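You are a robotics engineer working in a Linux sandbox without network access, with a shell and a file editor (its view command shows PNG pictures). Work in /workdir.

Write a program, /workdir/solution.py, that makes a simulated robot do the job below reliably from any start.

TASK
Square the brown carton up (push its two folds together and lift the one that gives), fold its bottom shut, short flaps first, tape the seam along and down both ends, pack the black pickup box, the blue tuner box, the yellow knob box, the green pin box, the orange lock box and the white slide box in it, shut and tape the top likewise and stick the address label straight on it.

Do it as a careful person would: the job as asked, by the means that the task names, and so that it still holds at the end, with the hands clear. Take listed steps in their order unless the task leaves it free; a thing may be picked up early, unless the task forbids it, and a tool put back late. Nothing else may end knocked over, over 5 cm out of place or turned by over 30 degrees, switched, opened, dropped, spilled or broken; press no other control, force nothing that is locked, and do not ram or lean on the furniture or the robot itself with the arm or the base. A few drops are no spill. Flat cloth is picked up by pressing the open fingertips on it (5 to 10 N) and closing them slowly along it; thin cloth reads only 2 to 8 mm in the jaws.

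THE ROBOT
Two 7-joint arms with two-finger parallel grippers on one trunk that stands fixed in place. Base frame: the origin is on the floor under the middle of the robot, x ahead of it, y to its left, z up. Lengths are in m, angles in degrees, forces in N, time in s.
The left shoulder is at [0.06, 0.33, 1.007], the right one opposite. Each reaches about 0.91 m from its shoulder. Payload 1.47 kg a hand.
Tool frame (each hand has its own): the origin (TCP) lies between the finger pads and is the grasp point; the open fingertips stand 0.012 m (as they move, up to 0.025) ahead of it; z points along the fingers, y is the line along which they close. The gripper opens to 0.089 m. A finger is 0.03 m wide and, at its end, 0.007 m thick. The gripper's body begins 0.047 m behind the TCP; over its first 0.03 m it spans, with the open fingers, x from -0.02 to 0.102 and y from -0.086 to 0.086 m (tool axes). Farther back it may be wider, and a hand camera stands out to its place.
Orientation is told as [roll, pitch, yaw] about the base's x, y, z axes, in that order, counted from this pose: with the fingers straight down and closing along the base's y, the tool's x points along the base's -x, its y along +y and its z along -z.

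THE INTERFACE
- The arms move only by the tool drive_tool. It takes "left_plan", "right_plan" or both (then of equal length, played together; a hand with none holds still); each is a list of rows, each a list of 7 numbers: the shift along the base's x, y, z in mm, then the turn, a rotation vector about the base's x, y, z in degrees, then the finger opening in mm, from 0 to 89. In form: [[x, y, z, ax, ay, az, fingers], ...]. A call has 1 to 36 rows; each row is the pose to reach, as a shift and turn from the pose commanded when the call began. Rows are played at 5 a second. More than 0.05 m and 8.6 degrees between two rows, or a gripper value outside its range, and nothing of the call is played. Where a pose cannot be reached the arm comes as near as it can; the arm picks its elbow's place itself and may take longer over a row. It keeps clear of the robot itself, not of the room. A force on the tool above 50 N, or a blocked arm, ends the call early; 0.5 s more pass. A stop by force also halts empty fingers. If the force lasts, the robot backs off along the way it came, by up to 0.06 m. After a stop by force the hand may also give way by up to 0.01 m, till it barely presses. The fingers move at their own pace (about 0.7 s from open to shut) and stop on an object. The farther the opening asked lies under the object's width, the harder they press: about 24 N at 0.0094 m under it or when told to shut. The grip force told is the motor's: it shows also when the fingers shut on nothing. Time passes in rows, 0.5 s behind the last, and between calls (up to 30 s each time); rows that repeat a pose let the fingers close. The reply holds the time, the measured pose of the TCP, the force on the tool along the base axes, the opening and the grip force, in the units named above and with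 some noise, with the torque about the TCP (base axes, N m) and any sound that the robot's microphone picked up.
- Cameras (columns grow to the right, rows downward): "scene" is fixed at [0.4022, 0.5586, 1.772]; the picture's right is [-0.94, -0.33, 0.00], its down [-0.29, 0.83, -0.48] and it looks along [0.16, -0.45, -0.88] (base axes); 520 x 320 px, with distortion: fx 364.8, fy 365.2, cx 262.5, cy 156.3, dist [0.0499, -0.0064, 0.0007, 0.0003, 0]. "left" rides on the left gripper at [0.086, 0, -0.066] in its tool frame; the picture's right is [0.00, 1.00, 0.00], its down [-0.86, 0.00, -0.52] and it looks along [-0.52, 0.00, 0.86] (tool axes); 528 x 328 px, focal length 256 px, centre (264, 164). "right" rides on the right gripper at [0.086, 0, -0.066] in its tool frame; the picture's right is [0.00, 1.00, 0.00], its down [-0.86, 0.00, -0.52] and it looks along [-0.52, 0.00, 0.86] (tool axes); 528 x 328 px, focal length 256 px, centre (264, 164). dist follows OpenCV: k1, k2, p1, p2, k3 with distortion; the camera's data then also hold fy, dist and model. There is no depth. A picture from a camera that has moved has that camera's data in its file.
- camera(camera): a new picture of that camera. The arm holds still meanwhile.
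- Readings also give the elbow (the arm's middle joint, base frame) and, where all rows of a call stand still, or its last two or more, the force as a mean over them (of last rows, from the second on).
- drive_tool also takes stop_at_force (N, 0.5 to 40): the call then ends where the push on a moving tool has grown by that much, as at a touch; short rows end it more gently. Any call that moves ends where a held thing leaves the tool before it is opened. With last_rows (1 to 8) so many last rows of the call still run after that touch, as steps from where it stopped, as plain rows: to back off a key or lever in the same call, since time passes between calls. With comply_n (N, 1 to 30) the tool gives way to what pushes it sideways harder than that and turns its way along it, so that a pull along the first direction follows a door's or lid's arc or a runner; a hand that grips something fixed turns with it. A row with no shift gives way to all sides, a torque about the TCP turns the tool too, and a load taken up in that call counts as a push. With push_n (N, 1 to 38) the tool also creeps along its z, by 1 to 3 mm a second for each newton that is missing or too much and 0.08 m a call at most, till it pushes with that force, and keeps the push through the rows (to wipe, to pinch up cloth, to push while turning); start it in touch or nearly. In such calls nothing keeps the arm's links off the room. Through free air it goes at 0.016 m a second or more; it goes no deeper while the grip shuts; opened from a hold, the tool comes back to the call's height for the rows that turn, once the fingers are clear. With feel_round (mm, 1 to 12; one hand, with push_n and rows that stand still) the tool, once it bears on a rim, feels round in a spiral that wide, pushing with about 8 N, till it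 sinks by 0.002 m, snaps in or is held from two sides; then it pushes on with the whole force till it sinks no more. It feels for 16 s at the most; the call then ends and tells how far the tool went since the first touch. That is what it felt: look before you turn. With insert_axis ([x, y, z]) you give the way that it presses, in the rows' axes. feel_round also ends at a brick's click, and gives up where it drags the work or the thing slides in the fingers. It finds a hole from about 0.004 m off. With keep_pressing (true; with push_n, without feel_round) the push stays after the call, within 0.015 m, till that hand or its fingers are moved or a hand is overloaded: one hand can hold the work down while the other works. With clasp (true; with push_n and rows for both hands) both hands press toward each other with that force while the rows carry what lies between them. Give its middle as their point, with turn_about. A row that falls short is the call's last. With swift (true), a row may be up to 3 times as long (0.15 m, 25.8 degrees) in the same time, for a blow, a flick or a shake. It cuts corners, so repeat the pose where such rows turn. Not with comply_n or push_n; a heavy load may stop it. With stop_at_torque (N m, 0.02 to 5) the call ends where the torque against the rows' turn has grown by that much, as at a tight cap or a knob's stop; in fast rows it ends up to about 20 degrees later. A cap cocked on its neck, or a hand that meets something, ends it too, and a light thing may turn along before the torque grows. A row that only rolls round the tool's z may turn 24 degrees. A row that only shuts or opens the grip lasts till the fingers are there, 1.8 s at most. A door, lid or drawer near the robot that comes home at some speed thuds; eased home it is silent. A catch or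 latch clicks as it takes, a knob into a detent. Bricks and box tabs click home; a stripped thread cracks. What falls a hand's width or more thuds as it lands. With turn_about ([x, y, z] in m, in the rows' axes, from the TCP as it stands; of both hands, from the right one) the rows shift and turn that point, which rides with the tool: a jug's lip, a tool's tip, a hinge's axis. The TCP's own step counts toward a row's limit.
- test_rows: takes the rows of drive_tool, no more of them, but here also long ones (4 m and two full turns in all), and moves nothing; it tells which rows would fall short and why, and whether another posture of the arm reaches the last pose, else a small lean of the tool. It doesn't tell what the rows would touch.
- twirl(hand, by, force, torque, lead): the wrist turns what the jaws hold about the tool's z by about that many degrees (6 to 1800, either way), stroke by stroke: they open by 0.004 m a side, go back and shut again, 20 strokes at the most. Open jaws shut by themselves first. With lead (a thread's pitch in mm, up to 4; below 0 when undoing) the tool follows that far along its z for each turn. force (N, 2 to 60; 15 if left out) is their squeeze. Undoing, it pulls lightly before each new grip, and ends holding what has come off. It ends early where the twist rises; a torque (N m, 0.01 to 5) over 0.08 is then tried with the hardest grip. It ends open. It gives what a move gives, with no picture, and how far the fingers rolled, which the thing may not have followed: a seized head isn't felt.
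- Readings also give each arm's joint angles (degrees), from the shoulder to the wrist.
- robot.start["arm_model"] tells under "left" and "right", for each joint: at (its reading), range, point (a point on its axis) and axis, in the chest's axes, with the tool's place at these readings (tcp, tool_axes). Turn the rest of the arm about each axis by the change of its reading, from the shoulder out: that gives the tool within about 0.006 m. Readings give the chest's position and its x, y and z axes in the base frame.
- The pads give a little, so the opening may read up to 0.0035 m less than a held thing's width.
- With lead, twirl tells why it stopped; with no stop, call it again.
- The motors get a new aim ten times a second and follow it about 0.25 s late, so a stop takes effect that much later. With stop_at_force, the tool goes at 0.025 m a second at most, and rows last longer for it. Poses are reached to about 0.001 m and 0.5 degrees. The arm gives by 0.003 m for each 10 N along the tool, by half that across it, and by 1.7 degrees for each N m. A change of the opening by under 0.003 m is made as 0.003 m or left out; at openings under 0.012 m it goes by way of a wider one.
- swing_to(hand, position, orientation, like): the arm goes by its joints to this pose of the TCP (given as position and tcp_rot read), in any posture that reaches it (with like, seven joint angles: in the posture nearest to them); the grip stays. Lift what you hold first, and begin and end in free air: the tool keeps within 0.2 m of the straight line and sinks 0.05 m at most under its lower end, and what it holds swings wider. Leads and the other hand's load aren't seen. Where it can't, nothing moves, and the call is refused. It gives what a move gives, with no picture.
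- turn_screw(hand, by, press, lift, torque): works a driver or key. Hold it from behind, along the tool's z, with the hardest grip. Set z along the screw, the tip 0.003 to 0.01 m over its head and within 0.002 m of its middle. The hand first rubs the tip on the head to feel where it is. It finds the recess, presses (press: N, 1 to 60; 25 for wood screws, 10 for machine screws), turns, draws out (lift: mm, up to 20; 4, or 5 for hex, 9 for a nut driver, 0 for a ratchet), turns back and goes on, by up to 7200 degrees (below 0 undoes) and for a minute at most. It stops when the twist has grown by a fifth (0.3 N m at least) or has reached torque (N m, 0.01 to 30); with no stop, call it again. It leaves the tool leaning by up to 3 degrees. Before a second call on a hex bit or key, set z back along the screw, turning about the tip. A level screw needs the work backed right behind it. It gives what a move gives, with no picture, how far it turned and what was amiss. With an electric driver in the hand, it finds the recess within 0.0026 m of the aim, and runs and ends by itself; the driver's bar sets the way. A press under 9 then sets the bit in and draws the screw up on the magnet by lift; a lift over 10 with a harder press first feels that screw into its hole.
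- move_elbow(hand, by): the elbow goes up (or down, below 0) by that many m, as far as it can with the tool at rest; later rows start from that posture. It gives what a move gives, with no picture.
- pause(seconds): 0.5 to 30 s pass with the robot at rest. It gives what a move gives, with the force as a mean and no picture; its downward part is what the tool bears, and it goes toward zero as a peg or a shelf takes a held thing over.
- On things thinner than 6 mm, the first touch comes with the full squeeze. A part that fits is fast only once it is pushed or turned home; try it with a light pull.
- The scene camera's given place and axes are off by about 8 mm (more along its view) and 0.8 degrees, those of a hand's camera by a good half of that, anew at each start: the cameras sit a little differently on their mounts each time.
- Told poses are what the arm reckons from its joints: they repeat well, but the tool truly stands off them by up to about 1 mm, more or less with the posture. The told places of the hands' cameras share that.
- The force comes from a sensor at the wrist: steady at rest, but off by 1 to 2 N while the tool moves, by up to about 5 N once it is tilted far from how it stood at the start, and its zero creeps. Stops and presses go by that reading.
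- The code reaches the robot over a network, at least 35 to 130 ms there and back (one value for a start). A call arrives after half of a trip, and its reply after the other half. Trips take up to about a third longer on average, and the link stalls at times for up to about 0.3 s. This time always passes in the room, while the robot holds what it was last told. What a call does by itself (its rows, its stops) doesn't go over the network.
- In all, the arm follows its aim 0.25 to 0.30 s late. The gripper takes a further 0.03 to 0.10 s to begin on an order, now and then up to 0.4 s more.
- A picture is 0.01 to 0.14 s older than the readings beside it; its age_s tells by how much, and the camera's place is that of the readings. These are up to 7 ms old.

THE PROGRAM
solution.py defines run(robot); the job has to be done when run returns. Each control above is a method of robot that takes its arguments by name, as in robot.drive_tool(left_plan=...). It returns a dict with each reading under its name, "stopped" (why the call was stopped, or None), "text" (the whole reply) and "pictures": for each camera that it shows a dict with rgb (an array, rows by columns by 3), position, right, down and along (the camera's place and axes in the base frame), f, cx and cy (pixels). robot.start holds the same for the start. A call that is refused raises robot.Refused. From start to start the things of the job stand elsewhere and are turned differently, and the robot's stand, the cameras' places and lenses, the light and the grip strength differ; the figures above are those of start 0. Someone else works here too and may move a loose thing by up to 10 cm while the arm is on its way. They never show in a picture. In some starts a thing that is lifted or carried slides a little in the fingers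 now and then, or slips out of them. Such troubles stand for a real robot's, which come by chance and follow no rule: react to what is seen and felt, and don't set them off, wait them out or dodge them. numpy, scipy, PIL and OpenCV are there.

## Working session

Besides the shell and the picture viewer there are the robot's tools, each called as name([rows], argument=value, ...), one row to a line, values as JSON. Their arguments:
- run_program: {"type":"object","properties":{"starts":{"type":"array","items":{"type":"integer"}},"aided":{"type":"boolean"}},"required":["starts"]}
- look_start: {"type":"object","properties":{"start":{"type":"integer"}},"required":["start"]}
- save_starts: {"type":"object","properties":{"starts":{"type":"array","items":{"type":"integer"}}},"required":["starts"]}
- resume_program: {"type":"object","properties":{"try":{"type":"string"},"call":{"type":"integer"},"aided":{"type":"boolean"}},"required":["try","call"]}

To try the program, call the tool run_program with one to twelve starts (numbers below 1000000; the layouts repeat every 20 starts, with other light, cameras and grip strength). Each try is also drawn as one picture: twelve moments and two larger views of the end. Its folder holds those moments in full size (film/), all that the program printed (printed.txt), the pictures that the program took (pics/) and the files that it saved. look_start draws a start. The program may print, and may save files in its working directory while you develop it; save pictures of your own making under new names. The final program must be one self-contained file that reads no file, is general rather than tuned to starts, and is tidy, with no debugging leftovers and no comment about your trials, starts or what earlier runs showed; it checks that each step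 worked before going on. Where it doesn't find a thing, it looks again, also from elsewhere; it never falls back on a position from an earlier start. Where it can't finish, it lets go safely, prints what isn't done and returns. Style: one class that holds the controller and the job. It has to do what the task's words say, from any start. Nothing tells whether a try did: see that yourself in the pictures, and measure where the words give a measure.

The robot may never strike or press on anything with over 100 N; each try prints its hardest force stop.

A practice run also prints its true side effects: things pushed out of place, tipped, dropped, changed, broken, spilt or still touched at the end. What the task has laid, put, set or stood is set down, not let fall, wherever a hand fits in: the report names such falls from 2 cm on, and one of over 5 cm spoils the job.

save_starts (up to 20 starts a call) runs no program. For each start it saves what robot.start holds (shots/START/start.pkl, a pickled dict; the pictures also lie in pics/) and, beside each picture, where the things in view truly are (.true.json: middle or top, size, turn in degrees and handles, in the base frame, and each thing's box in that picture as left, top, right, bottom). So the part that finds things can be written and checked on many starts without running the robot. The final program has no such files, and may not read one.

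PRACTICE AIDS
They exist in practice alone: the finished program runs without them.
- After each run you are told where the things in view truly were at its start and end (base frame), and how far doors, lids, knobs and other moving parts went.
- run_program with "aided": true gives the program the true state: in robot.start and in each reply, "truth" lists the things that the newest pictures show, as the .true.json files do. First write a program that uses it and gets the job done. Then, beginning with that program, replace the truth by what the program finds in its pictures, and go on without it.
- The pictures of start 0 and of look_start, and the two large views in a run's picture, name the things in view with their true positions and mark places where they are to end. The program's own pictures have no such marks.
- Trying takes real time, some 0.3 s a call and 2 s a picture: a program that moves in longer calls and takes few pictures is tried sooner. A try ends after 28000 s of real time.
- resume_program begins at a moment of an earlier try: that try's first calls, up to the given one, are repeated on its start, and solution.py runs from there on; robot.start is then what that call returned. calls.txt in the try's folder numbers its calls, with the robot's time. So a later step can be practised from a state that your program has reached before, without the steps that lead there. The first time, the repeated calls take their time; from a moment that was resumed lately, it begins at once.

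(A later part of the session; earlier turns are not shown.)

run_program(starts=[210,211,212,213,214,215,216,217,218,219,220,221], aided=false)

```text
start 210: the program ran to its end; ended at 1629 s after 1032 calls; force stops 0; side effects: none; picture: runs/105_start210/film.png
truly, at the start (base frame, m): brown carton middle [0.505, -0.16, 0.852], turned -90.0 degrees; black pickup box middle [0.42, 0.045, 0.866], turned -87.0 degrees; brown carton inside top [0.465, -0.16, 0.923], turned -90.0 degrees; blue tuner box middle [0.408, 0.169, 0.865], turned 92.0 degrees; yellow knob box middle [0.506, 0.078, 0.863], turned 7.0 degrees; green pin box middle [0.492, 0.168, 0.861], turned 23.0 degrees; orange lock box middle [0.572, -0.019, 0.863], turned -79.0 degrees; white slide box middle [0.596, 0.072, 0.865], turned 79.0 degrees; address label middle [0.67, -0.061, 0.932], turned -90.0 degrees; brown carton left bottom flap middle [0.428, -0.125, 0.858], turned to 0.0 degrees (shut 90.0, open 0.0); brown carton front bottom flap middle [0.424, -0.16, 0.852], turned to 0.0 degrees (shut 90.0, open 0.0); brown carton back bottom flap middle [0.424, -0.3, 0.861], turned to 0.0 degrees (shut 90.0, open 0.0); brown carton left wall middle [0.505, -0.125, 0.858], turned to 2.0 degrees (shut 90.0, open 0.0); brown carton back wall middle [0.505, -0.3, 0.861], turned to 178.0 degrees (shut 90.0, open 0.0); brown carton left top flap middle [0.582, -0.125, 0.858], turned to 0.0 degrees (shut 90.0, open 0.0); brown carton front top flap middle [0.586, -0.16, 0.852], turned to 0.0 degrees (shut 90.0, open 0.0)
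truly, at the end (base frame, m): brown carton middle [0.555, -0.226, 0.897], turned -70.0 degrees; address label middle [0.461, -0.26, 0.945], turned -160.0 degrees; brown carton back top flap middle [0.453, -0.263, 0.943], turned to 90.2 degrees (shut 90.0, open 0.0); brown carton back wall middle [0.42, -0.275, 0.897], turned to 90.5 degrees (shut 90.0, open 0.0); red tape gun middle [0.553, -0.534, 0.879], turned 5.0 degrees; brown carton front top flap middle [0.521, -0.238, 0.943], turned to 90.1 degrees (shut 90.0, open 0.0); brown carton left top flap middle [0.463, -0.184, 0.939], turned to 89.9 degrees (shut 90.0, open 0.0)
truly, parts that move: brown carton left bottom flap turns from 90 (shut) to 0 (open) degrees: 0 at the start, 0 to 142 on the way, 89.7 at the end; brown carton front bottom flap turns from 90 (shut) to 0 (open) degrees: 0 at the start, 0 to 90.3 on the way, 90 at the end; brown carton back bottom flap turns from 90 (shut) to 0 (open) degrees: 0 at the start, -2.4 to 90.4 on the way, 90 at the end; brown carton left wall turns from 90 (shut) to 0 (open) degrees: 2 at the start, 2 to 135 on the way, 89.5 at the end; brown carton back wall turns from 90 (shut) to 0 (open) degrees: 178 at the start, 45 to 178 on the way, 90.5 at the end; brown carton left top flap turns from 90 (shut) to 0 (open) degrees: 0 at the start, -1 to 145.2 on the way, 89.9 at the end; brown carton front top flap turns from 90 (shut) to 0 (open) degrees: 0 at the start, -80.9 to 90.3 on the way, 90.1 at the end; brown carton back top flap turns from 90 (shut) to 0 (open) degrees: 0 at the start, -76.1 to 90.3 on the way, 90.2 at the end

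start 211: the simulator could not run this start; take another

start 212: the program ran to its end; ended at 1683 s after 1104 calls; force stops 0; side effects: none; picture: runs/105_start212/film.png
truly, at the start (base frame, m): brown carton middle [0.594, -0.297, 0.852], turned -81.0 degrees; black pickup box middle [0.519, -0.087, 0.866], turned -98.0 degrees; brown carton inside top [0.555, -0.303, 0.923], turned -81.0 degrees; blue tuner box middle [0.498, 0.041, 0.865], turned -21.0 degrees; yellow knob box middle [0.597, -0.107, 0.863], turned -86.0 degrees; green pin box middle [0.649, 0.091, 0.861], turned -54.0 degrees; orange lock box middle [0.688, -0.062, 0.863], turned -18.0 degrees; white slide box middle [0.612, 0.007, 0.865], turned 7.0 degrees; address label middle [0.77, -0.161, 0.932], turned -90.0 degrees; brown carton left bottom flap middle [0.512, -0.274, 0.858], turned to 0.0 degrees (shut 90.0, open 0.0); brown carton front bottom flap middle [0.514, -0.309, 0.852], turned to 0.0 degrees (shut 90.0, open 0.0); brown carton left wall middle [0.589, -0.263, 0.858], turned to 2.0 degrees (shut 90.0, open 0.0)
truly, at the end (base frame, m): brown carton middle [0.622, -0.259, 0.897], turned -61.0 degrees; address label middle [0.538, -0.307, 0.945], turned 28.0 degrees; brown carton back top flap middle [0.529, -0.313, 0.943], turned to 90.2 degrees (shut 90.0, open 0.0); brown carton back wall middle [0.498, -0.331, 0.897], turned to 91.0 degrees (shut 90.0, open 0.0); brown carton right top flap middle [0.595, -0.357, 0.939], turned to 89.9 degrees (shut 90.0, open 0.0); brown carton left top flap middle [0.526, -0.232, 0.939], turned to 89.9 degrees (shut 90.0, open 0.0); brown carton front top flap middle [0.591, -0.276, 0.943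], turned to 90.1 degrees (shut 90.0, open 0.0); brown carton right wall middle [0.612, -0.388, 0.897], turned to 89.0 degrees (shut 90.0, open 0.0)
truly, parts that move: brown carton left bottom flap turns from 90 (shut) to 0 (open) degrees: 0 at the start, -5.1 to 146.1 on the way, 89.7 at the end; brown carton front bottom flap turns from 90 (shut) to 0 (open) degrees: 0 at the start, 0 to 90.4 on the way, 90.2 at the end; brown carton left wall turns from 90 (shut) to 0 (open) degrees: 2 at the start, 2 to 135 on the way, 89 at the end; brown carton back bottom flap turns from 90 (shut) to 0 (open) degrees: 0 at the start, -2.4 to 90.4 on the way, 90 at the end; brown carton left top flap turns from 90 (shut) to 0 (open) degrees: 0 at the start, -0.5 to 142.8 on the way, 89.9 at the end; brown carton back wall turns from 90 (shut) to 0 (open) degrees: 178 at the start, 45 to 178 on the way, 91 at the end; brown carton front top flap turns from 90 (shut) to 0 (open) degrees: 0 at the start, -78.4 to 90.3 on the way, 90.1 at the end; brown carton back top flap turns from 90 (shut) to 0 (open) degrees: 0 at the start, -76.8 to 90.3 on the way, 90.2 at the end

start 213: the program ran to its end; ended at 1724 s after 1095 calls; force stops 0; side effects: none; picture: runs/105_start213/film.png
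truly, at the start (base frame, m): brown carton middle [0.485, -0.227, 0.852], turned -86.0 degrees; black pickup box middle [0.493, -0.022, 0.866], turned -18.0 degrees; brown carton inside top [0.446, -0.23, 0.923], turned -86.0 degrees; blue tuner box middle [0.448, 0.123, 0.865], turned 88.0 degrees; yellow knob box middle [0.587, -0.017, 0.863], turned -55.0 degrees; green pin box middle [0.392, -0.038, 0.861], turned -10.0 degrees; orange lock box middle [0.581, 0.056, 0.863], turned -178.0 degrees; white slide box middle [0.522, 0.17, 0.865], turned 60.0 degrees; address label middle [0.67, -0.111, 0.932], turned -90.0 degrees; brown carton left bottom flap middle [0.406, -0.198, 0.858], turned to 0.0 degrees (shut 90.0, open 0.0); brown carton left wall middle [0.483, -0.192, 0.858], turned to 2.0 degrees (shut 90.0, open 0.0); brown carton front bottom flap middle [0.404, -0.233, 0.852], turned to 0.0 degrees (shut 90.0, open 0.0); brown carton left top flap middle [0.56, -0.186, 0.858], turned to 0.0 degrees (shut 90.0, open 0.0); brown carton back bottom flap middle [0.414, -0.373, 0.861], turned to 0.0 degrees (shut 90.0, open 0.0); brown carton front top flap middle [0.566, -0.221, 0.852], turned to 0.0 degrees (shut 90.0, open 0.0); brown carton back wall middle [0.496, -0.367, 0.861], turned to 178.0 degrees (shut 90.0, open 0.0)
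truly, at the end (base frame, m): brown carton middle [0.561, -0.273, 0.897], turned -71.0 degrees; address label middle [0.463, -0.31, 0.945], turned -161.0 degrees; brown carton back top flap middle [0.46, -0.311, 0.943], turned to 90.2 degrees (shut 90.0, open 0.0); brown carton back wall middle [0.426, -0.323, 0.897], turned to 91.3 degrees (shut 90.0, open 0.0); brown carton front top flap middle [0.527, -0.285, 0.943], turned to 90.2 degrees (shut 90.0, open 0.0); brown carton left top flap middle [0.47, -0.23, 0.939], turned to 89.9 degrees (shut 90.0, open 0.0); red tape gun middle [0.563, -0.551, 0.879], turned 20.0 degrees
truly, parts that move: brown carton left bottom flap turns from 90 (shut) to 0 (open) degrees: 0 at the start, -0.1 to 149.3 on the way, 89.7 at the end; brown carton left wall turns from 90 (shut) to 0 (open) degrees: 2 at the start, 2 to 135 on the way, 88.7 at the end; brown carton front bottom flap turns from 90 (shut) to 0 (open) degrees: 0 at the start, 0 to 90.3 on the way, 90 at the end; brown carton left top flap turns from 90 (shut) to 0 (open) degrees: 0 at the start, -0.8 to 146.3 on the way, 89.9 at the end; brown carton back bottom flap turns from 90 (shut) to 0 (open) degrees: 0 at the start, -2.3 to 90.3 on the way, 90 at the end; brown carton front top flap turns from 90 (shut) to 0 (open) degrees: 0 at the start, -80.2 to 90.3 on the way, 90.2 at the end; brown carton back wall turns from 90 (shut) to 0 (open) degrees: 178 at the start, 45 to 178 on the way, 91.3 at the end; brown carton back top flap turns from 90 (shut) to 0 (open) degrees: 0 at the start, -75.6 to 90.3 on the way, 90.2 at the end
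Could not tape the top from the other end: the tape gun has slid in the fingers

start 214: the program ran to its end; ended at 1745 s after 1103 calls; force stops 0; side effects: none; picture: runs/105_start214/film.png
truly, at the start (base frame, m): brown carton middle [0.464, -0.237, 0.852], turned -79.0 degrees; black pickup box middle [0.36, -0.028, 0.866], turned -79.0 degrees; brown carton inside top [0.425, -0.245, 0.923], turned -79.0 degrees; blue tuner box middle [0.362, 0.112, 0.865], turned -70.0 degrees; yellow knob box middle [0.375, 0.217, 0.863], turned 93.0 degrees; green pin box middle [0.451, 0.009, 0.861], turned 152.0 degrees; orange lock box middle [0.543, 0.042, 0.863], turned -96.0 degrees; white slide box middle [0.478, 0.148, 0.865], turned 162.0 degrees; address label middle [0.62, -0.111, 0.932], turned -90.0 degrees; brown carton left bottom flap middle [0.381, -0.217, 0.858], turned to 0.0 degrees (shut 90.0, open 0.0); brown carton front bottom flap middle [0.384, -0.252, 0.852], turned to 0.0 degrees (shut 90.0, open 0.0); brown carton left wall middle [0.457, -0.203, 0.858], turned to 2.0 degrees (shut 90.0, open 0.0); brown carton left top flap middle [0.533, -0.188, 0.858], turned to 0.0 degrees (shut 90.0, open 0.0); brown carton back bottom flap middle [0.41, -0.39, 0.861], turned to 0.0 degrees (shut 90.0, open 0.0); brown carton front top flap middle [0.544, -0.222, 0.852], turned to 0.0 degrees (shut 90.0, open 0.0); brown carton back wall middle [0.49, -0.375, 0.861], turned to 178.0 degrees (shut 90.0, open 0.0)
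truly, at the end (base frame, m): brown carton middle [0.523, -0.278, 0.897], turned -74.0 degrees; address label middle [0.428, -0.31, 0.945], turned -165.0 degrees; brown carton right top flap middle [0.473, -0.368, 0.939], turned to 89.8 degrees (shut 90.0, open 0.0); brown carton back top flap middle [0.42, -0.311, 0.943], turned to 90.2 degrees (shut 90.0, open 0.0); brown carton back wall middle [0.386, -0.321, 0.897], turned to 91.4 degrees (shut 90.0, open 0.0); brown carton right wall middle [0.484, -0.402, 0.897], turned to 88.6 degrees (shut 90.0, open 0.0); brown carton front top flap middle [0.488, -0.288, 0.943], turned to 90.1 degrees (shut 90.0, open 0.0); brown carton left top flap middle [0.435, -0.231, 0.939], turned to 89.8 degrees (shut 90.0, open 0.0); red tape gun middle [0.511, -0.579, 0.879], turned -2.0 degrees; brown carton left wall middle [0.424, -0.197, 0.897], turned to 88.6 degrees (shut 90.0, open 0.0)
truly, parts that move: brown carton left bottom flap turns from 90 (shut) to 0 (open) degrees: 0 at the start, 0 to 144.1 on the way, 89.7 at the end; brown carton front bottom flap turns from 90 (shut) to 0 (open) degrees: 0 at the start, 0 to 90.4 on the way, 90 at the end; brown carton left wall turns from 90 (shut) to 0 (open) degrees: 2 at the start, 2 to 135 on the way, 88.6 at the end; brown carton left top flap turns from 90 (shut) to 0 (open) degrees: 0 at the start, -0.2 to 143.6 on the way, 89.8 at the end; brown carton back bottom flap turns from 90 (shut) to 0 (open) degrees: 0 at the start, -2 to 90.4 on the way, 90 at the end; brown carton front top flap turns from 90 (shut) to 0 (open) degrees: 0 at the start, -79.9 to 90.3 on the way, 90.1 at the end; brown carton back wall turns from 90 (shut) to 0 (open) degrees: 178 at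 the start, 45 to 178 on the way, 91.4 at the end; brown carton back top flap turns from 90 (shut) to 0 (open) degrees: 0 at the start, -74.5 to 90.3 on the way, 90.2 at the end

start 215: the program ran to its end; ended at 1628 s after 1065 calls; force stops 0; side effects: none; picture: runs/105_start215/film.png
truly, at the start (base frame, m): brown carton middle [0.551, -0.226, 0.852], turned -83.0 degrees; black pickup box middle [0.464, 0.019, 0.866], turned -77.0 degrees; brown carton inside top [0.512, -0.231, 0.923], turned -83.0 degrees; blue tuner box middle [0.507, 0.127, 0.865], turned -86.0 degrees; yellow knob box middle [0.624, 0.162, 0.863], turned -75.0 degrees; green pin box middle [0.618, 0.085, 0.861], turned 94.0 degrees; orange lock box middle [0.627, -0.015, 0.863], turned -110.0 degrees; white slide box middle [0.551, -0.019, 0.865], turned -78.0 degrees; address label middle [0.72, -0.111, 0.932], turned -90.0 degrees; brown carton left bottom flap middle [0.47, -0.201, 0.858], turned to 0.0 degrees (shut 90.0, open 0.0); brown carton front bottom flap middle [0.47, -0.236, 0.852], turned to 0.0 degrees (shut 90.0, open 0.0); brown carton left wall middle [0.546, -0.191, 0.858], turned to 2.0 degrees (shut 90.0, open 0.0); brown carton back bottom flap middle [0.488, -0.375, 0.861], turned to 0.0 degrees (shut 90.0, open 0.0); brown carton back wall middle [0.569, -0.365, 0.861], turned to 178.0 degrees (shut 90.0, open 0.0); brown carton left top flap middle [0.623, -0.181, 0.858], turned to 0.0 degrees (shut 90.0, open 0.0); brown carton front top flap middle [0.632, -0.216, 0.852], turned to 0.0 degrees (shut 90.0, open 0.0)
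truly, at the end (base frame, m): brown carton middle [0.589, -0.27, 0.897], turned -64.0 degrees; address label middle [0.497, -0.315, 0.945], turned -153.0 degrees; brown carton back top flap middle [0.492, -0.317, 0.943], turned to 90.2 degrees (shut 90.0, open 0.0); brown carton back wall middle [0.46, -0.333, 0.897], turned to 90.1 degrees (shut 90.0, open 0.0); brown carton left top flap middle [0.494, -0.237, 0.939], turned to 89.9 degrees (shut 90.0, open 0.0); brown carton front top flap middle [0.557, -0.286, 0.943], turned to 90.2 degrees (shut 90.0, open 0.0)
truly, parts that move: brown carton left bottom flap turns from 90 (shut) to 0 (open) degrees: 0 at the start, 0 to 141.3 on the way, 89.7 at the end; brown carton front bottom flap turns from 90 (shut) to 0 (open) degrees: 0 at the start, 0 to 90.3 on the way, 90 at the end; brown carton left wall turns from 90 (shut) to 0 (open) degrees: 2 at the start, 2 to 135 on the way, 89.9 at the end; brown carton back bottom flap turns from 90 (shut) to 0 (open) degrees: 0 at the start, -2.3 to 90.3 on the way, 90 at the end; brown carton back wall turns from 90 (shut) to 0 (open) degrees: 178 at the start, 45 to 178 on the way, 90.1 at the end; brown carton left top flap turns from 90 (shut) to 0 (open) degrees: 0 at the start, -0.1 to 145.3 on the way, 89.9 at the end; brown carton front top flap turns from 90 (shut) to 0 (open) degrees: 0 at the start, -81.3 to 90.3 on the way, 90.2 at the end; brown carton back top flap turns from 90 (shut) to 0 (open) degrees: 0 at the start, -74.1 to 90.3 on the way, 90.2 at the end
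Could not stick the label on: the carton is not where it was

start 216: the program ran to its end; ended at 1981 s after 1291 calls; force stops 0; side effects: none; picture: runs/105_start216/film.png
truly, at the start (base frame, m): brown carton middle [0.472, -0.083, 0.852], turned -88.0 degrees; black pickup box middle [0.396, 0.118, 0.866], turned 175.0 degrees; brown carton inside top [0.432, -0.085, 0.923], turned -88.0 degrees; blue tuner box middle [0.406, 0.261, 0.865], turned -121.0 degrees; yellow knob box middle [0.486, 0.154, 0.863], turned 68.0 degrees; green pin box middle [0.518, 0.287, 0.861], turned -5.0 degrees; orange lock box middle [0.586, 0.069, 0.863], turned -110.0 degrees; white slide box middle [0.603, 0.203, 0.865], turned -82.0 degrees; address label middle [0.67, -0.011, 0.932], turned -90.0 degrees; brown carton back bottom flap middle [0.397, -0.226, 0.861], turned to 0.0 degrees (shut 90.0, open 0.0); brown carton front bottom flap middle [0.391, -0.087, 0.852], turned to 0.0 degrees (shut 90.0, open 0.0); brown carton left bottom flap middle [0.393, -0.051, 0.858], turned to 0.0 degrees (shut 90.0, open 0.0); brown carton back wall middle [0.478, -0.223, 0.861], turned to 178.0 degrees (shut 90.0, open 0.0); brown carton left wall middle [0.47, -0.048, 0.858], turned to 2.0 degrees (shut 90.0, open 0.0); brown carton back top flap middle [0.559, -0.219, 0.861], turned to 0.0 degrees (shut 90.0, open 0.0); brown carton front top flap middle [0.553, -0.079, 0.852], turned to 0.0 degrees (shut 90.0, open 0.0)
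truly, at the end (base frame, m): brown carton middle [0.551, -0.173, 0.897], turned -68.0 degrees; address label middle [0.458, -0.215, 0.945], turned -158.0 degrees; brown carton back top flap middle [0.451, -0.214, 0.943], turned to 90.2 degrees (shut 90.0, open 0.0); brown carton back wall middle [0.418, -0.227, 0.897], turned to 90.3 degrees (shut 90.0, open 0.0); red tape gun middle [0.564, -0.439, 0.879], turned 10.0 degrees
truly, parts that move: brown carton back bottom flap turns from 90 (shut) to 0 (open) degrees: 0 at the start, -2.3 to 90.3 on the way, 90 at the end; brown carton front bottom flap turns from 90 (shut) to 0 (open) degrees: 0 at the start, 0 to 90.3 on the way, 90 at the end; brown carton left bottom flap turns from 90 (shut) to 0 (open) degrees: 0 at the start, 0 to 144.4 on the way, 89.7 at the end; brown carton back wall turns from 90 (shut) to 0 (open) degrees: 178 at the start, 45 to 178 on the way, 90.3 at the end; brown carton left wall turns from 90 (shut) to 0 (open) degrees: 2 at the start, 2 to 135 on the way, 89.7 at the end; brown carton back top flap turns from 90 (shut) to 0 (open) degrees: 0 at the start, -76.6 to 90.3 on the way, 90.2 at the end; brown carton front top flap turns from 90 (shut) to 0 (open) degrees: 0 at the start, -80.3 to 90.3 on the way, 90.2 at the end; brown carton left top flap turns from 90 (shut) to 0 (open) degrees: 0 at the start, -0.6 to 143.7 on the way, 89.9 at the end
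Could not put the tape gun back: a thing slipped out of the fingers
Could not tape the bottom from the other end: a thing slipped out of the fingers
Could not tape the bottom from the other end: a thing slipped out of the fingers
Could not pack the blue box: a thing slipped out of the fingers

start 217: the program ran to its end; ended at 1694 s after 1098 calls; force stops 0; side effects: none; picture: runs/105_start217/film.png
truly, at the start (base frame, m): brown carton middle [0.459, -0.167, 0.852], turned -75.0 degrees; black pickup box middle [0.411, 0.06, 0.866], turned -85.0 degrees; brown carton inside top [0.421, -0.177, 0.923], turned -75.0 degrees; blue tuner box middle [0.563, 0.18, 0.865], turned -104.0 degrees; yellow knob box middle [0.452, 0.202, 0.863], turned -163.0 degrees; green pin box middle [0.6, 0.084, 0.861], turned -84.0 degrees; orange lock box middle [0.582, 0.003, 0.863], turned -25.0 degrees; white slide box middle [0.386, 0.185, 0.865], turned -97.0 degrees; address label middle [0.67, -0.111, 0.932], turned -90.0 degrees; brown carton left bottom flap middle [0.375, -0.153, 0.858], turned to 0.0 degrees (shut 90.0, open 0.0); brown carton front bottom flap middle [0.381, -0.188, 0.852], turned to 0.0 degrees (shut 90.0, open 0.0); brown carton left wall middle [0.45, -0.133, 0.858], turned to 2.0 degrees (shut 90.0, open 0.0); brown carton back bottom flap middle [0.417, -0.323, 0.861], turned to 0.0 degrees (shut 90.0, open 0.0); brown carton back wall middle [0.495, -0.303, 0.861], turned to 178.0 degrees (shut 90.0, open 0.0); brown carton left top flap middle [0.525, -0.113, 0.858], turned to 0.0 degrees (shut 90.0, open 0.0); brown carton front top flap middle [0.538, -0.146, 0.852], turned to 0.0 degrees (shut 90.0, open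 0.0)
truly, at the end (base frame, m): brown carton middle [0.561, -0.272, 0.897], turned -69.0 degrees; address label middle [0.463, -0.308, 0.945], turned -159.0 degrees; brown carton back top flap middle [0.46, -0.31, 0.943], turned to 90.2 degrees (shut 90.0, open 0.0); brown carton right top flap middle [0.519, -0.364, 0.939], turned to 89.8 degrees (shut 90.0, open 0.0); brown carton back wall middle [0.426, -0.323, 0.897], turned to 90.1 degrees (shut 90.0, open 0.0); brown carton right wall middle [0.531, -0.397, 0.897], turned to 89.9 degrees (shut 90.0, open 0.0); brown carton front top flap middle [0.527, -0.284, 0.943], turned to 90.1 degrees (shut 90.0, open 0.0); brown carton left top flap middle [0.468, -0.231, 0.939], turned to 89.8 degrees (shut 90.0, open 0.0); red tape gun middle [0.569, -0.545, 0.879], turned 9.0 degrees
truly, parts that move: brown carton left bottom flap turns from 90 (shut) to 0 (open) degrees: 0 at the start, 0 to 145.8 on the way, 89.7 at the end; brown carton front bottom flap turns from 90 (shut) to 0 (open) degrees: 0 at the start, 0 to 90.3 on the way, 90 at the end; brown carton left wall turns from 90 (shut) to 0 (open) degrees: 2 at the start, 2 to 135 on the way, 89.9 at the end; brown carton back bottom flap turns from 90 (shut) to 0 (open) degrees: 0 at the start, -2.5 to 90.3 on the way, 90 at the end; brown carton back wall turns from 90 (shut) to 0 (open) degrees: 178 at the start, 45 to 178 on the way, 90.1 at the end; brown carton left top flap turns from 90 (shut) to 0 (open) degrees: 0 at the start, -0.9 to 146.4 on the way, 89.8 at the end; brown carton front top flap turns from 90 (shut) to 0 (open) degrees: 0 at the start, -80.4 to 90.3 on the way, 90.1 at the end; brown carton back top flap turns from 90 (shut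) to 0 (open) degrees: 0 at the start, -74.4 to 90.3 on the way, 90.2 at the end
Could not put the tape gun back: a thing slipped out of the fingers
Could not pack the black box: the black box is not where it was

start 218: the program ran to its end; ended at 1766 s after 1134 calls; force stops 0; side effects: none; picture: runs/105_start218/film.png
truly, at the start (base frame, m): brown carton middle [0.555, -0.16, 0.852], turned -90.0 degrees; black pickup box middle [0.451, 0.033, 0.866], turned -2.0 degrees; brown carton inside top [0.515, -0.16, 0.923], turned -90.0 degrees; blue tuner box middle [0.466, 0.244, 0.865], turned -69.0 degrees; yellow knob box middle [0.548, 0.03, 0.863], turned -85.0 degrees; green pin box middle [0.641, 0.23, 0.861], turned -107.0 degrees; orange lock box middle [0.551, 0.179, 0.863], turned 129.0 degrees; white slide box middle [0.466, 0.11, 0.865], turned -6.0 degrees; address label middle [0.72, -0.061, 0.932], turned -90.0 degrees; brown carton left bottom flap middle [0.478, -0.125, 0.858], turned to 0.0 degrees (shut 90.0, open 0.0); brown carton front bottom flap middle [0.474, -0.16, 0.852], turned to 0.0 degrees (shut 90.0, open 0.0); brown carton back bottom flap middle [0.474, -0.3, 0.861], turned to 0.0 degrees (shut 90.0, open 0.0); brown carton left wall middle [0.555, -0.125, 0.858], turned to 2.0 degrees (shut 90.0, open 0.0); brown carton right bottom flap middle [0.477, -0.335, 0.854], turned to -0.0 degrees (shut 90.0, open 0.0); brown carton back wall middle [0.555, -0.3, 0.861], turned to 178.0 degrees (shut 90.0, open 0.0); brown carton right wall middle [0.555, -0.335, 0.854], turned to 2.0 degrees (shut 90.0, open 0.0)
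truly, at the end (base frame, m): brown carton middle [0.592, -0.218, 0.897], turned -65.0 degrees; address label middle [0.502, -0.263, 0.945], turned -154.0 degrees; brown carton back top flap middle [0.495, -0.265, 0.943], turned to 90.2 degrees (shut 90.0, open 0.0); brown carton back wall middle [0.462, -0.28, 0.897], turned to 90.6 degrees (shut 90.0, open 0.0); brown carton right top flap middle [0.557, -0.313, 0.939], turned to 89.9 degrees (shut 90.0, open 0.0); brown carton right wall middle [0.573, -0.345, 0.897], turned to 89.4 degrees (shut 90.0, open 0.0)
truly, parts that move: brown carton left bottom flap turns from 90 (shut) to 0 (open) degrees: 0 at the start, 0 to 146.2 on the way, 89.7 at the end; brown carton front bottom flap turns from 90 (shut) to 0 (open) degrees: 0 at the start, 0 to 90.3 on the way, 90 at the end; brown carton back bottom flap turns from 90 (shut) to 0 (open) degrees: 0 at the start, -2.3 to 90.3 on the way, 90 at the end; brown carton left wall turns from 90 (shut) to 0 (open) degrees: 2 at the start, 2 to 135 on the way, 89.4 at the end; brown carton right bottom flap turns from 90 (shut) to 0 (open) degrees: -0 at the start, -0 to 141.5 on the way, 89.7 at the end; brown carton back wall turns from 90 (shut) to 0 (open) degrees: 178 at the start, 45 to 178 on the way, 90.6 at the end; brown carton right wall turns from 90 (shut) to 0 (open) degrees: 2 at the start, 2 to 135 on the way, 89.4 at the end; brown carton back top flap turns from 90 (shut) to 0 (open) degrees: 0 at the start, -74.3 to 90.3 on the way, 90.2 at the end
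Could not pack the orange box: the orange box is not where it was
Could not pack the orange box: the box is not between the fingers
Could not put the tape gun back: a thing slipped out of the fingers

start 219: the program ran to its end; ended at 1863 s after 1239 calls; force stops 0; side effects: none; picture: runs/105_start219/film.png
truly, at the start (base frame, m): brown carton middle [0.432, -0.105, 0.852], turned -68.0 degrees; black pickup box middle [0.367, 0.112, 0.866], turned -23.0 degrees; brown carton inside top [0.395, -0.12, 0.923], turned -68.0 degrees; blue tuner box middle [0.397, 0.319, 0.865], turned 33.0 degrees; yellow knob box middle [0.52, 0.081, 0.863], turned 166.0 degrees; green pin box middle [0.374, 0.201, 0.861], turned -113.0 degrees; orange lock box middle [0.527, 0.291, 0.863], turned -166.0 degrees; white slide box middle [0.542, 0.163, 0.865], turned -52.0 degrees; address label middle [0.62, -0.011, 0.932], turned -90.0 degrees; brown carton left bottom flap middle [0.347, -0.102, 0.858], turned to 0.0 degrees (shut 90.0, open 0.0); brown carton left wall middle [0.419, -0.073, 0.858], turned to 2.0 degrees (shut 90.0, open 0.0); brown carton front bottom flap middle [0.356, -0.136, 0.852], turned to 0.0 degrees (shut 90.0, open 0.0); brown carton left top flap middle [0.49, -0.043, 0.858], turned to 0.0 degrees (shut 90.0, open 0.0); brown carton front top flap middle [0.507, -0.074, 0.852], turned to 0.0 degrees (shut 90.0, open 0.0); brown carton back bottom flap middle [0.409, -0.265, 0.861], turned to 0.0 degrees (shut 90.0, open 0.0); brown carton back wall middle [0.484, -0.235, 0.861], turned to 178.0 degrees (shut 90.0, open 0.0)
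truly, at the end (base frame, m): brown carton middle [0.521, -0.18, 0.897], turned -73.0 degrees; address label middle [0.425, -0.21, 0.945], turned -164.0 degrees; red tape gun middle [0.477, -0.463, 0.879], turned 4.0 degrees; brown carton right top flap middle [0.472, -0.27, 0.939], turned to 89.9 degrees (shut 90.0, open 0.0); brown carton back top flap middle [0.418, -0.214, 0.943], turned to 90.2 degrees (shut 90.0, open 0.0); brown carton right wall middle [0.483, -0.304, 0.897], turned to 88.7 degrees (shut 90.0, open 0.0); brown carton back wall middle [0.384, -0.224, 0.897], turned to 91.3 degrees (shut 90.0, open 0.0); brown carton front top flap middle [0.487, -0.19, 0.943], turned to 90.2 degrees (shut 90.0, open 0.0)
truly, parts that move: brown carton left bottom flap turns from 90 (shut) to 0 (open) degrees: 0 at the start, 0 to 144.5 on the way, 89.7 at the end; brown carton left wall turns from 90 (shut) to 0 (open) degrees: 2 at the start, 2 to 135 on the way, 88.7 at the end; brown carton front bottom flap turns from 90 (shut) to 0 (open) degrees: 0 at the start, 0 to 90.3 on the way, 90 at the end; brown carton left top flap turns from 90 (shut) to 0 (open) degrees: 0 at the start, -0.6 to 144 on the way, 89.9 at the end; brown carton front top flap turns from 90 (shut) to 0 (open) degrees: 0 at the start, -80.7 to 90.3 on the way, 90.2 at the end; brown carton back bottom flap turns from 90 (shut) to 0 (open) degrees: 0 at the start, -2.2 to 90.3 on the way, 90 at the end; brown carton back wall turns from 90 (shut) to 0 (open) degrees: 178 at the start, 45 to 178 on the way, 91.3 at the end; brown carton right wall turns from 90 (shut) to 0 (open) degrees: 2 at the start, 2 to 135 on the way, 88.7 at the end
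Could not tape the top from the other end: the tape gun has slid in the fingers
Could not stick the label on: the carton is not where it was

start 220: the program ran to its end; ended at 1757 s after 1148 calls; force stops 0; side effects: none; picture: runs/105_start220/film.png
truly, at the start (base frame, m): brown carton middle [0.517, -0.08, 0.852], turned -62.0 degrees; black pickup box middle [0.469, 0.255, 0.866], turned -174.0 degrees; brown carton inside top [0.482, -0.099, 0.923], turned -62.0 degrees; blue tuner box middle [0.467, 0.383, 0.865], turned -179.0 degrees; yellow knob box middle [0.62, 0.334, 0.863], turned 26.0 degrees; green pin box middle [0.602, 0.229, 0.861], turned -17.0 degrees; orange lock box middle [0.621, 0.158, 0.863], turned -105.0 degrees; white slide box middle [0.532, 0.122, 0.865], turned 39.0 degrees; address label middle [0.72, 0.039, 0.932], turned -90.0 degrees; brown carton left bottom flap middle [0.432, -0.086, 0.858], turned to 0.0 degrees (shut 90.0, open 0.0); brown carton front bottom flap middle [0.445, -0.119, 0.852], turned to 0.0 degrees (shut 90.0, open 0.0); brown carton left wall middle [0.5, -0.049, 0.858], turned to 2.0 degrees (shut 90.0, open 0.0); brown carton back bottom flap middle [0.511, -0.242, 0.861], turned to 0.0 degrees (shut 90.0, open 0.0); brown carton left top flap middle [0.568, -0.013, 0.858], turned to 0.0 degrees (shut 90.0, open 0.0); brown carton front top flap middle [0.588, -0.042, 0.852], turned to 0.0 degrees (shut 90.0, open 0.0); brown carton back wall middle [0.583, -0.204, 0.861], turned to 178.0 degrees (shut 90.0, open 0.0)
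truly, at the end (base frame, m): brown carton middle [0.591, -0.118, 0.897], turned -64.0 degrees; address label middle [0.502, -0.163, 0.945], turned -156.0 degrees
truly, parts that move: brown carton left bottom flap turns from 90 (shut) to 0 (open) degrees: 0 at the start, -0.2 to 145 on the way, 89.7 at the end; brown carton front bottom flap turns from 90 (shut) to 0 (open) degrees: 0 at the start, 0 to 90.3 on the way, 90 at the end; brown carton left wall turns from 90 (shut) to 0 (open) degrees: 2 at the start, 2 to 135 on the way, 89.9 at the end; brown carton back bottom flap turns from 90 (shut) to 0 (open) degrees: 0 at the start, -2.1 to 90.3 on the way, 90 at the end; brown carton left top flap turns from 90 (shut) to 0 (open) degrees: 0 at the start, -0.1 to 145 on the way, 89.9 at the end; brown carton front top flap turns from 90 (shut) to 0 (open) degrees: 0 at the start, -81.2 to 90.3 on the way, 90.2 at the end; brown carton back wall turns from 90 (shut) to 0 (open) degrees: 178 at the start, 45 to 178 on the way, 90.1 at the end; brown carton back top flap turns from 90 (shut) to 0 (open) degrees: 0 at the start, -76.5 to 90.3 on the way, 90.2 at the end
Could not pack the black box: the box is not between the fingers

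start 221: the program ran to its end; ended at 1825 s after 1178 calls; force stops 0; side effects: none; picture: runs/105_start221/film.png
truly, at the start (base frame, m): brown carton middle [0.585, -0.18, 0.852], turned -55.0 degrees; black pickup box middle [0.667, 0.249, 0.866], turned -176.0 degrees; brown carton inside top [0.553, -0.203, 0.923], turned -55.0 degrees; blue tuner box middle [0.564, 0.252, 0.865], turned 126.0 degrees; yellow knob box middle [0.51, 0.008, 0.863], turned -25.0 degrees; green pin box middle [0.479, 0.237, 0.861], turned 81.0 degrees; orange lock box middle [0.631, 0.015, 0.863], turned -90.0 degrees; white slide box middle [0.594, 0.112, 0.865], turned 179.0 degrees; address label middle [0.77, -0.061, 0.932], turned -90.0 degrees; brown carton left bottom flap middle [0.502, -0.195, 0.858], turned to 0.0 degrees (shut 90.0, open 0.0); brown carton front bottom flap middle [0.518, -0.226, 0.852], turned to 0.0 degrees (shut 90.0, open 0.0); brown carton left wall middle [0.565, -0.151, 0.858], turned to 2.0 degrees (shut 90.0, open 0.0); brown carton left top flap middle [0.629, -0.107, 0.858], turned to 0.0 degrees (shut 90.0, open 0.0); brown carton back bottom flap middle [0.598, -0.342, 0.861], turned to 0.0 degrees (shut 90.0, open 0.0); brown carton front top flap middle [0.652, -0.134, 0.852], turned to 0.0 degrees (shut 90.0, open 0.0); brown carton back wall middle [0.665, -0.295, 0.861], turned to 178.0 degrees (shut 90.0, open 0.0)
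truly, at the end (base frame, m): brown carton middle [0.625, -0.212, 0.897], turned -63.0 degrees; address label middle [0.538, -0.262, 0.945], turned -152.0 degrees; brown carton back top flap middle [0.531, -0.266, 0.943], turned to 90.2 degrees (shut 90.0, open 0.0); brown carton back wall middle [0.5, -0.282, 0.897], turned to 91.9 degrees (shut 90.0, open 0.0)
truly, parts that move: brown carton left bottom flap turns from 90 (shut) to 0 (open) degrees: 0 at the start, 0 to 146.1 on the way, 89.7 at the end; brown carton front bottom flap turns from 90 (shut) to 0 (open) degrees: 0 at the start, 0 to 90.4 on the way, 90 at the end; brown carton left wall turns from 90 (shut) to 0 (open) degrees: 2 at the start, 2 to 135 on the way, 88.1 at the end; brown carton left top flap turns from 90 (shut) to 0 (open) degrees: 0 at the start, -0.4 to 144 on the way, 89.9 at the end; brown carton back bottom flap turns from 90 (shut) to 0 (open) degrees: 0 at the start, -1.9 to 90.4 on the way, 90 at the end; brown carton front top flap turns from 90 (shut) to 0 (open) degrees: 0 at the start, -78.8 to 90.3 on the way, 90.2 at the end; brown carton back wall turns from 90 (shut) to 0 (open) degrees: 178 at the start, 45 to 178 on the way, 91.9 at the end; brown carton back top flap turns from 90 (shut) to 0 (open) degrees: 0 at the start, -73.9 to 90.3 on the way, 90.2 at the end
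```

```bash
cd /workdir && for d in runs/105_start*; do echo "== $d"; cat $d/printed.txt 2>/dev/null; ls $d/film 2>/dev/null | tr '\n' ' '; echo; done; tail -20 watch.log
```

```text
== runs/105_start210
00_0s.png 01_158s.png 02_433s.png 03_551s.png 04_824s.png 05_1017s.png 06_1147s.png 07_1282s.png 08_1423s.png 09_1479s.png 10_1596s.png 11_1629s.png 
== runs/105_start211
Could not pack the yellow box: the box is not between the fingers

== runs/105_start212
00_0s.png 01_150s.png 02_408s.png 03_666s.png 04_905s.png 05_1085s.png 06_1222s.png 07_1332s.png 08_1409s.png 09_1541s.png 10_1659s.png 11_1683s.png 
== runs/105_start213
Could not tape the top from the other end: the tape gun has slid in the fingers
00_0s.png 01_160s.png 02_437s.png 03_647s.png 04_938s.png 05_1111s.png 06_1290s.png 07_1420s.png 08_1522s.png 09_1578s.png 10_1699s.png 11_1724s.png 
== runs/105_start214
00_0s.png 01_144s.png 02_500s.png 03_699s.png 04_940s.png 05_1098s.png 06_1283s.png 07_1408s.png 08_1529s.png 09_1550s.png 10_1713s.png 11_1745s.png 
== runs/105_start215
Could not stick the label on: the carton is not where it was
00_0s.png 01_151s.png 02_446s.png 03_658s.png 04_951s.png 05_1096s.png 06_1162s.png 07_1290s.png 08_1417s.png 09_1480s.png 10_1599s.png 11_1628s.png 
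== runs/105_start216
Could not put the tape gun back: a thing slipped out of the fingers
Could not tape the bottom from the other end: a thing slipped out of the fingers
Could not tape the bottom from the other end: a thing slipped out of the fingers
Could not pack the blue box: a thing slipped out of the fingers
00_0s.png 01_213s.png 02_504s.png 03_842s.png 04_1054s.png 05_1258s.png 06_1436s.png 07_1522s.png 08_1637s.png 09_1788s.png 10_1867s.png 11_1981s.png 
== runs/105_start217
Could not put the tape gun back: a thing slipped out of the fingers
Could not pack the black box: the black box is not where it was
00_0s.png 01_156s.png 02_435s.png 03_706s.png 04_947s.png 05_1085s.png 06_1225s.png 07_1365s.png 08_1493s.png 09_1548s.png 10_1667s.png 11_1694s.png 
== runs/105_start218
Could not pack the orange box: the orange box is not where it was
Could not pack the orange box: the box is not between the fingers
Could not put the tape gun back: a thing slipped out of the fingers
00_0s.png 01_220s.png 02_477s.png 03_780s.png 04_1007s.png 05_1184s.png 06_1352s.png 07_1438s.png 08_1527s.png 09_1579s.png 10_1650s.png 11_1766s.png 
== runs/105_start219
Could not tape the top from the other end: the tape gun has slid in the fingers
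Could not stick the label on: the carton is not where it was
00_0s.png 01_201s.png 02_496s.png 03_820s.png 04_1031s.png 05_1242s.png 06_1404s.png 07_1518s.png 08_1629s.png 09_1691s.png 10_1754s.png 11_1863s.png 
== runs/105_start220
Could not pack the black box: the box is not between the fingers
00_0s.png 01_126s.png 02_384s.png 03_668s.png 04_916s.png 05_1083s.png 06_1256s.png 07_1394s.png 08_1468s.png 09_1571s.png 10_1653s.png 11_1757s.png 
== runs/105_start221
00_0s.png 01_211s.png 02_454s.png 03_752s.png 04_953s.png 05_1192s.png 06_1346s.png 07_1491s.png 08_1531s.png 09_1640s.png 10_1711s.png 11_1825s.png 
17:03:19 105_start216 1190
17:03:19 105_start221 1207
17:03:24 105_start216 1191
17:03:54 105_start216 1214
17:04:09 105_start219 1261
17:04:14 105_start219 1269
17:43:56 105_start215 1006
17:44:21 105_start215 1007
17:45:02 105_start215 1008
18:08:43 105_start215 1014
18:09:08 105_start215 1015
18:10:18 105_start215 1016
18:16:58 105_start216 1235
18:17:33 105_start216 1236
18:18:48 105_start216 1237
18:37:04 105_start216 1241
18:37:34 105_start216 1242
18:38:54 105_start216 1243
18:48:50 105_start215 1087
18:48:55 105_start215 1089
```

View /workdir/runs/105_start216/film.png

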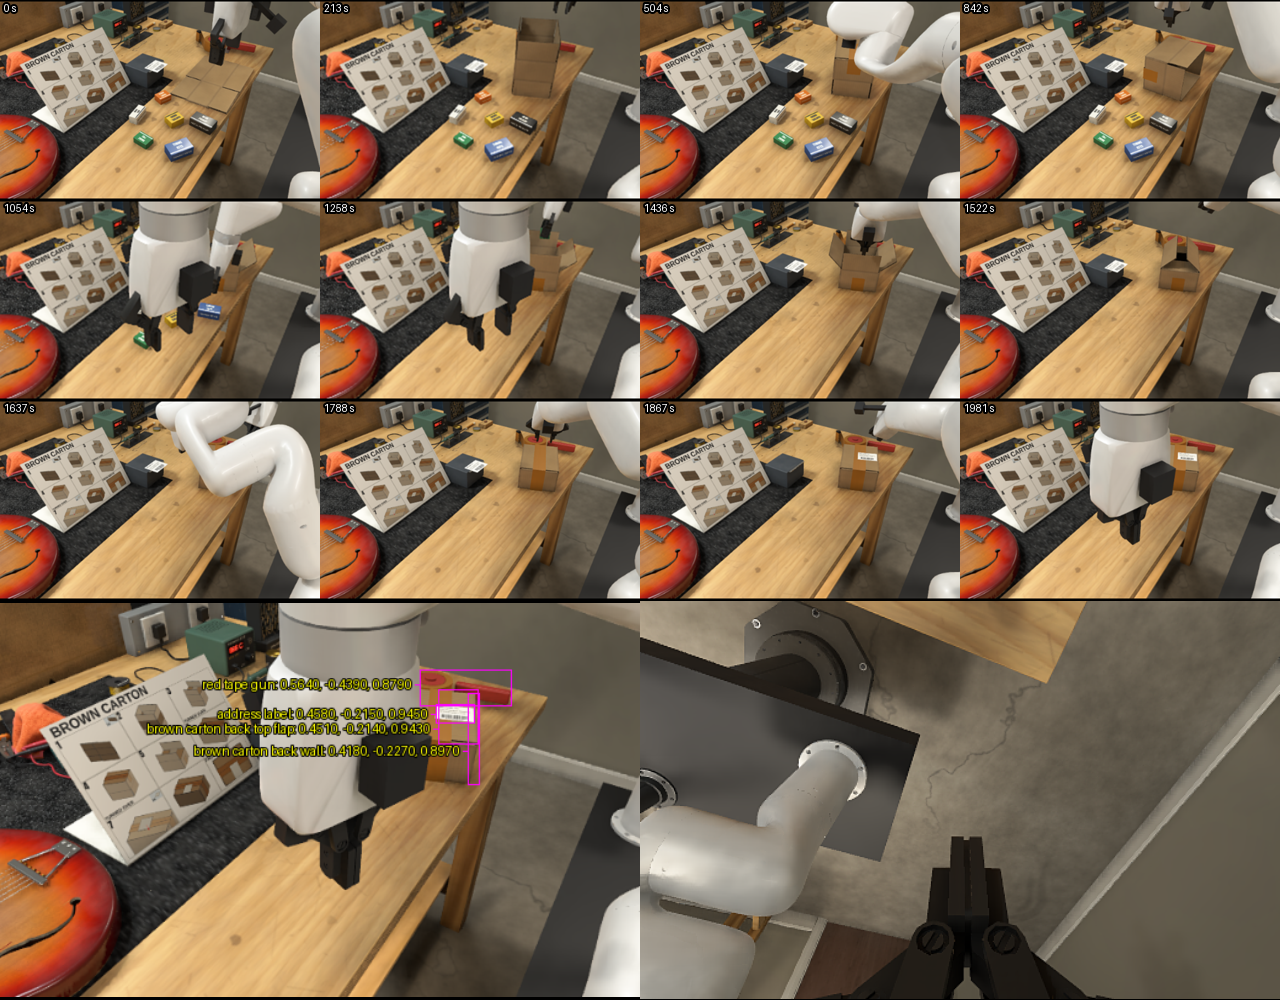

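```bash
cd /workdir && ls runs/105_start211 runs/105_start211/pics 2>/dev/null | tail -12; tail -5 runs/105_start211/calls.txt 2>/dev/null | cut -c1-200; python - <<'E'
import collections,datetime
rows=[l.split() for l in open('watch.log') if '105_' in l]
by=collections.defaultdict(list)
for t,r,n in rows:
    h,m,s=map(int,t.split(':')); by[r].append((h*3600+m*60+s,n,t))
for r,v in sorted(by.items()):
    gaps=[(v[i][2],v[i][1],v[i+1][1],v[i+1][0]-v[i][0]) for i in range(len(v)-1) if v[i+1][0]-v[i][0]>120]
    print(r,v[0][2],v[-1][2],v[-1][1],gaps)
E
for d in runs/105_start*; do echo $d $(ls -l --time-style=+%T $d/pics | tail -1 | awk '{print $6,$7}') $(ls -l --time-style=+%T $d/film.png 2>/dev/null| awk '{print $6}'); done
```

```text
987_left.json
987_left.png
988_right.json
988_right.png
989_scene.json
989_scene.png
994_left.json
994_left.png
995_right.json
995_right.png
996_scene.json
996_scene.png
105_start210 16:35:17 17:00:43 1057 [('16:36:02', '72', '83', 210)]
105_start211 16:35:17 17:00:58 1028 [('16:36:02', '69', '79', 220)]
105_start212 16:35:42 17:01:39 1130 [('16:36:32', '73', '84', 185)]
105_start213 16:35:42 17:01:54 1119 [('16:36:32', '73', '84', 170)]
105_start214 16:34:57 17:01:54 1129 [('16:35:42', '72', '81', 175)]
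105_start215 16:34:57 18:48:55 1089 [('16:35:37', '71', '81', 200), ('16:59:33', '987', '1006', 2663), ('17:45:02', '1008', '1014', 1421), ('18:10:18', '1016', '1087', 2312)]
105_start216 16:34:57 18:38:54 1243 [('16:35:42', '72', '82', 205), ('17:03:54', '1214', '1235', 4384), ('18:18:48', '1237', '1241', 1096)]
105_start217 16:35:17 17:02:09 1123 [('16:36:02', '72', '83', 200)]
105_start218 16:35:17 17:02:34 1161 [('16:36:07', '73', '84', 195)]
105_start219 16:34:57 17:04:14 1269 [('16:35:42', '72', '82', 155)]
105_start220 16:35:42 17:02:44 1173 [('16:36:32', '75', '85', 180)]
105_start221 16:35:37 17:03:19 1207 [('16:36:27', '72', '82', 200)]
runs/105_start210 00:00:00 982_scene.png 00:00:00
runs/105_start211 00:00:00 996_scene.png
runs/105_start212 00:00:00 999_scene.png 00:00:00
runs/105_start213 00:00:00 996_scene.png 00:00:00
runs/105_start214 00:00:00 995_scene.png 00:00:00
runs/105_start215 00:00:00 987_scene.png 00:00:00
runs/105_start216 00:00:00 999_scene.png 00:00:00
runs/105_start217 00:00:00 994_scene.png 00:00:00
runs/105_start218 00:00:00 999_scene.png 00:00:00
runs/105_start219 00:00:00 991_right.png 00:00:00
runs/105_start220 00:00:00 992_right.png 00:00:00
runs/105_start221 00:00:00 999_right.png 00:00:00
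```

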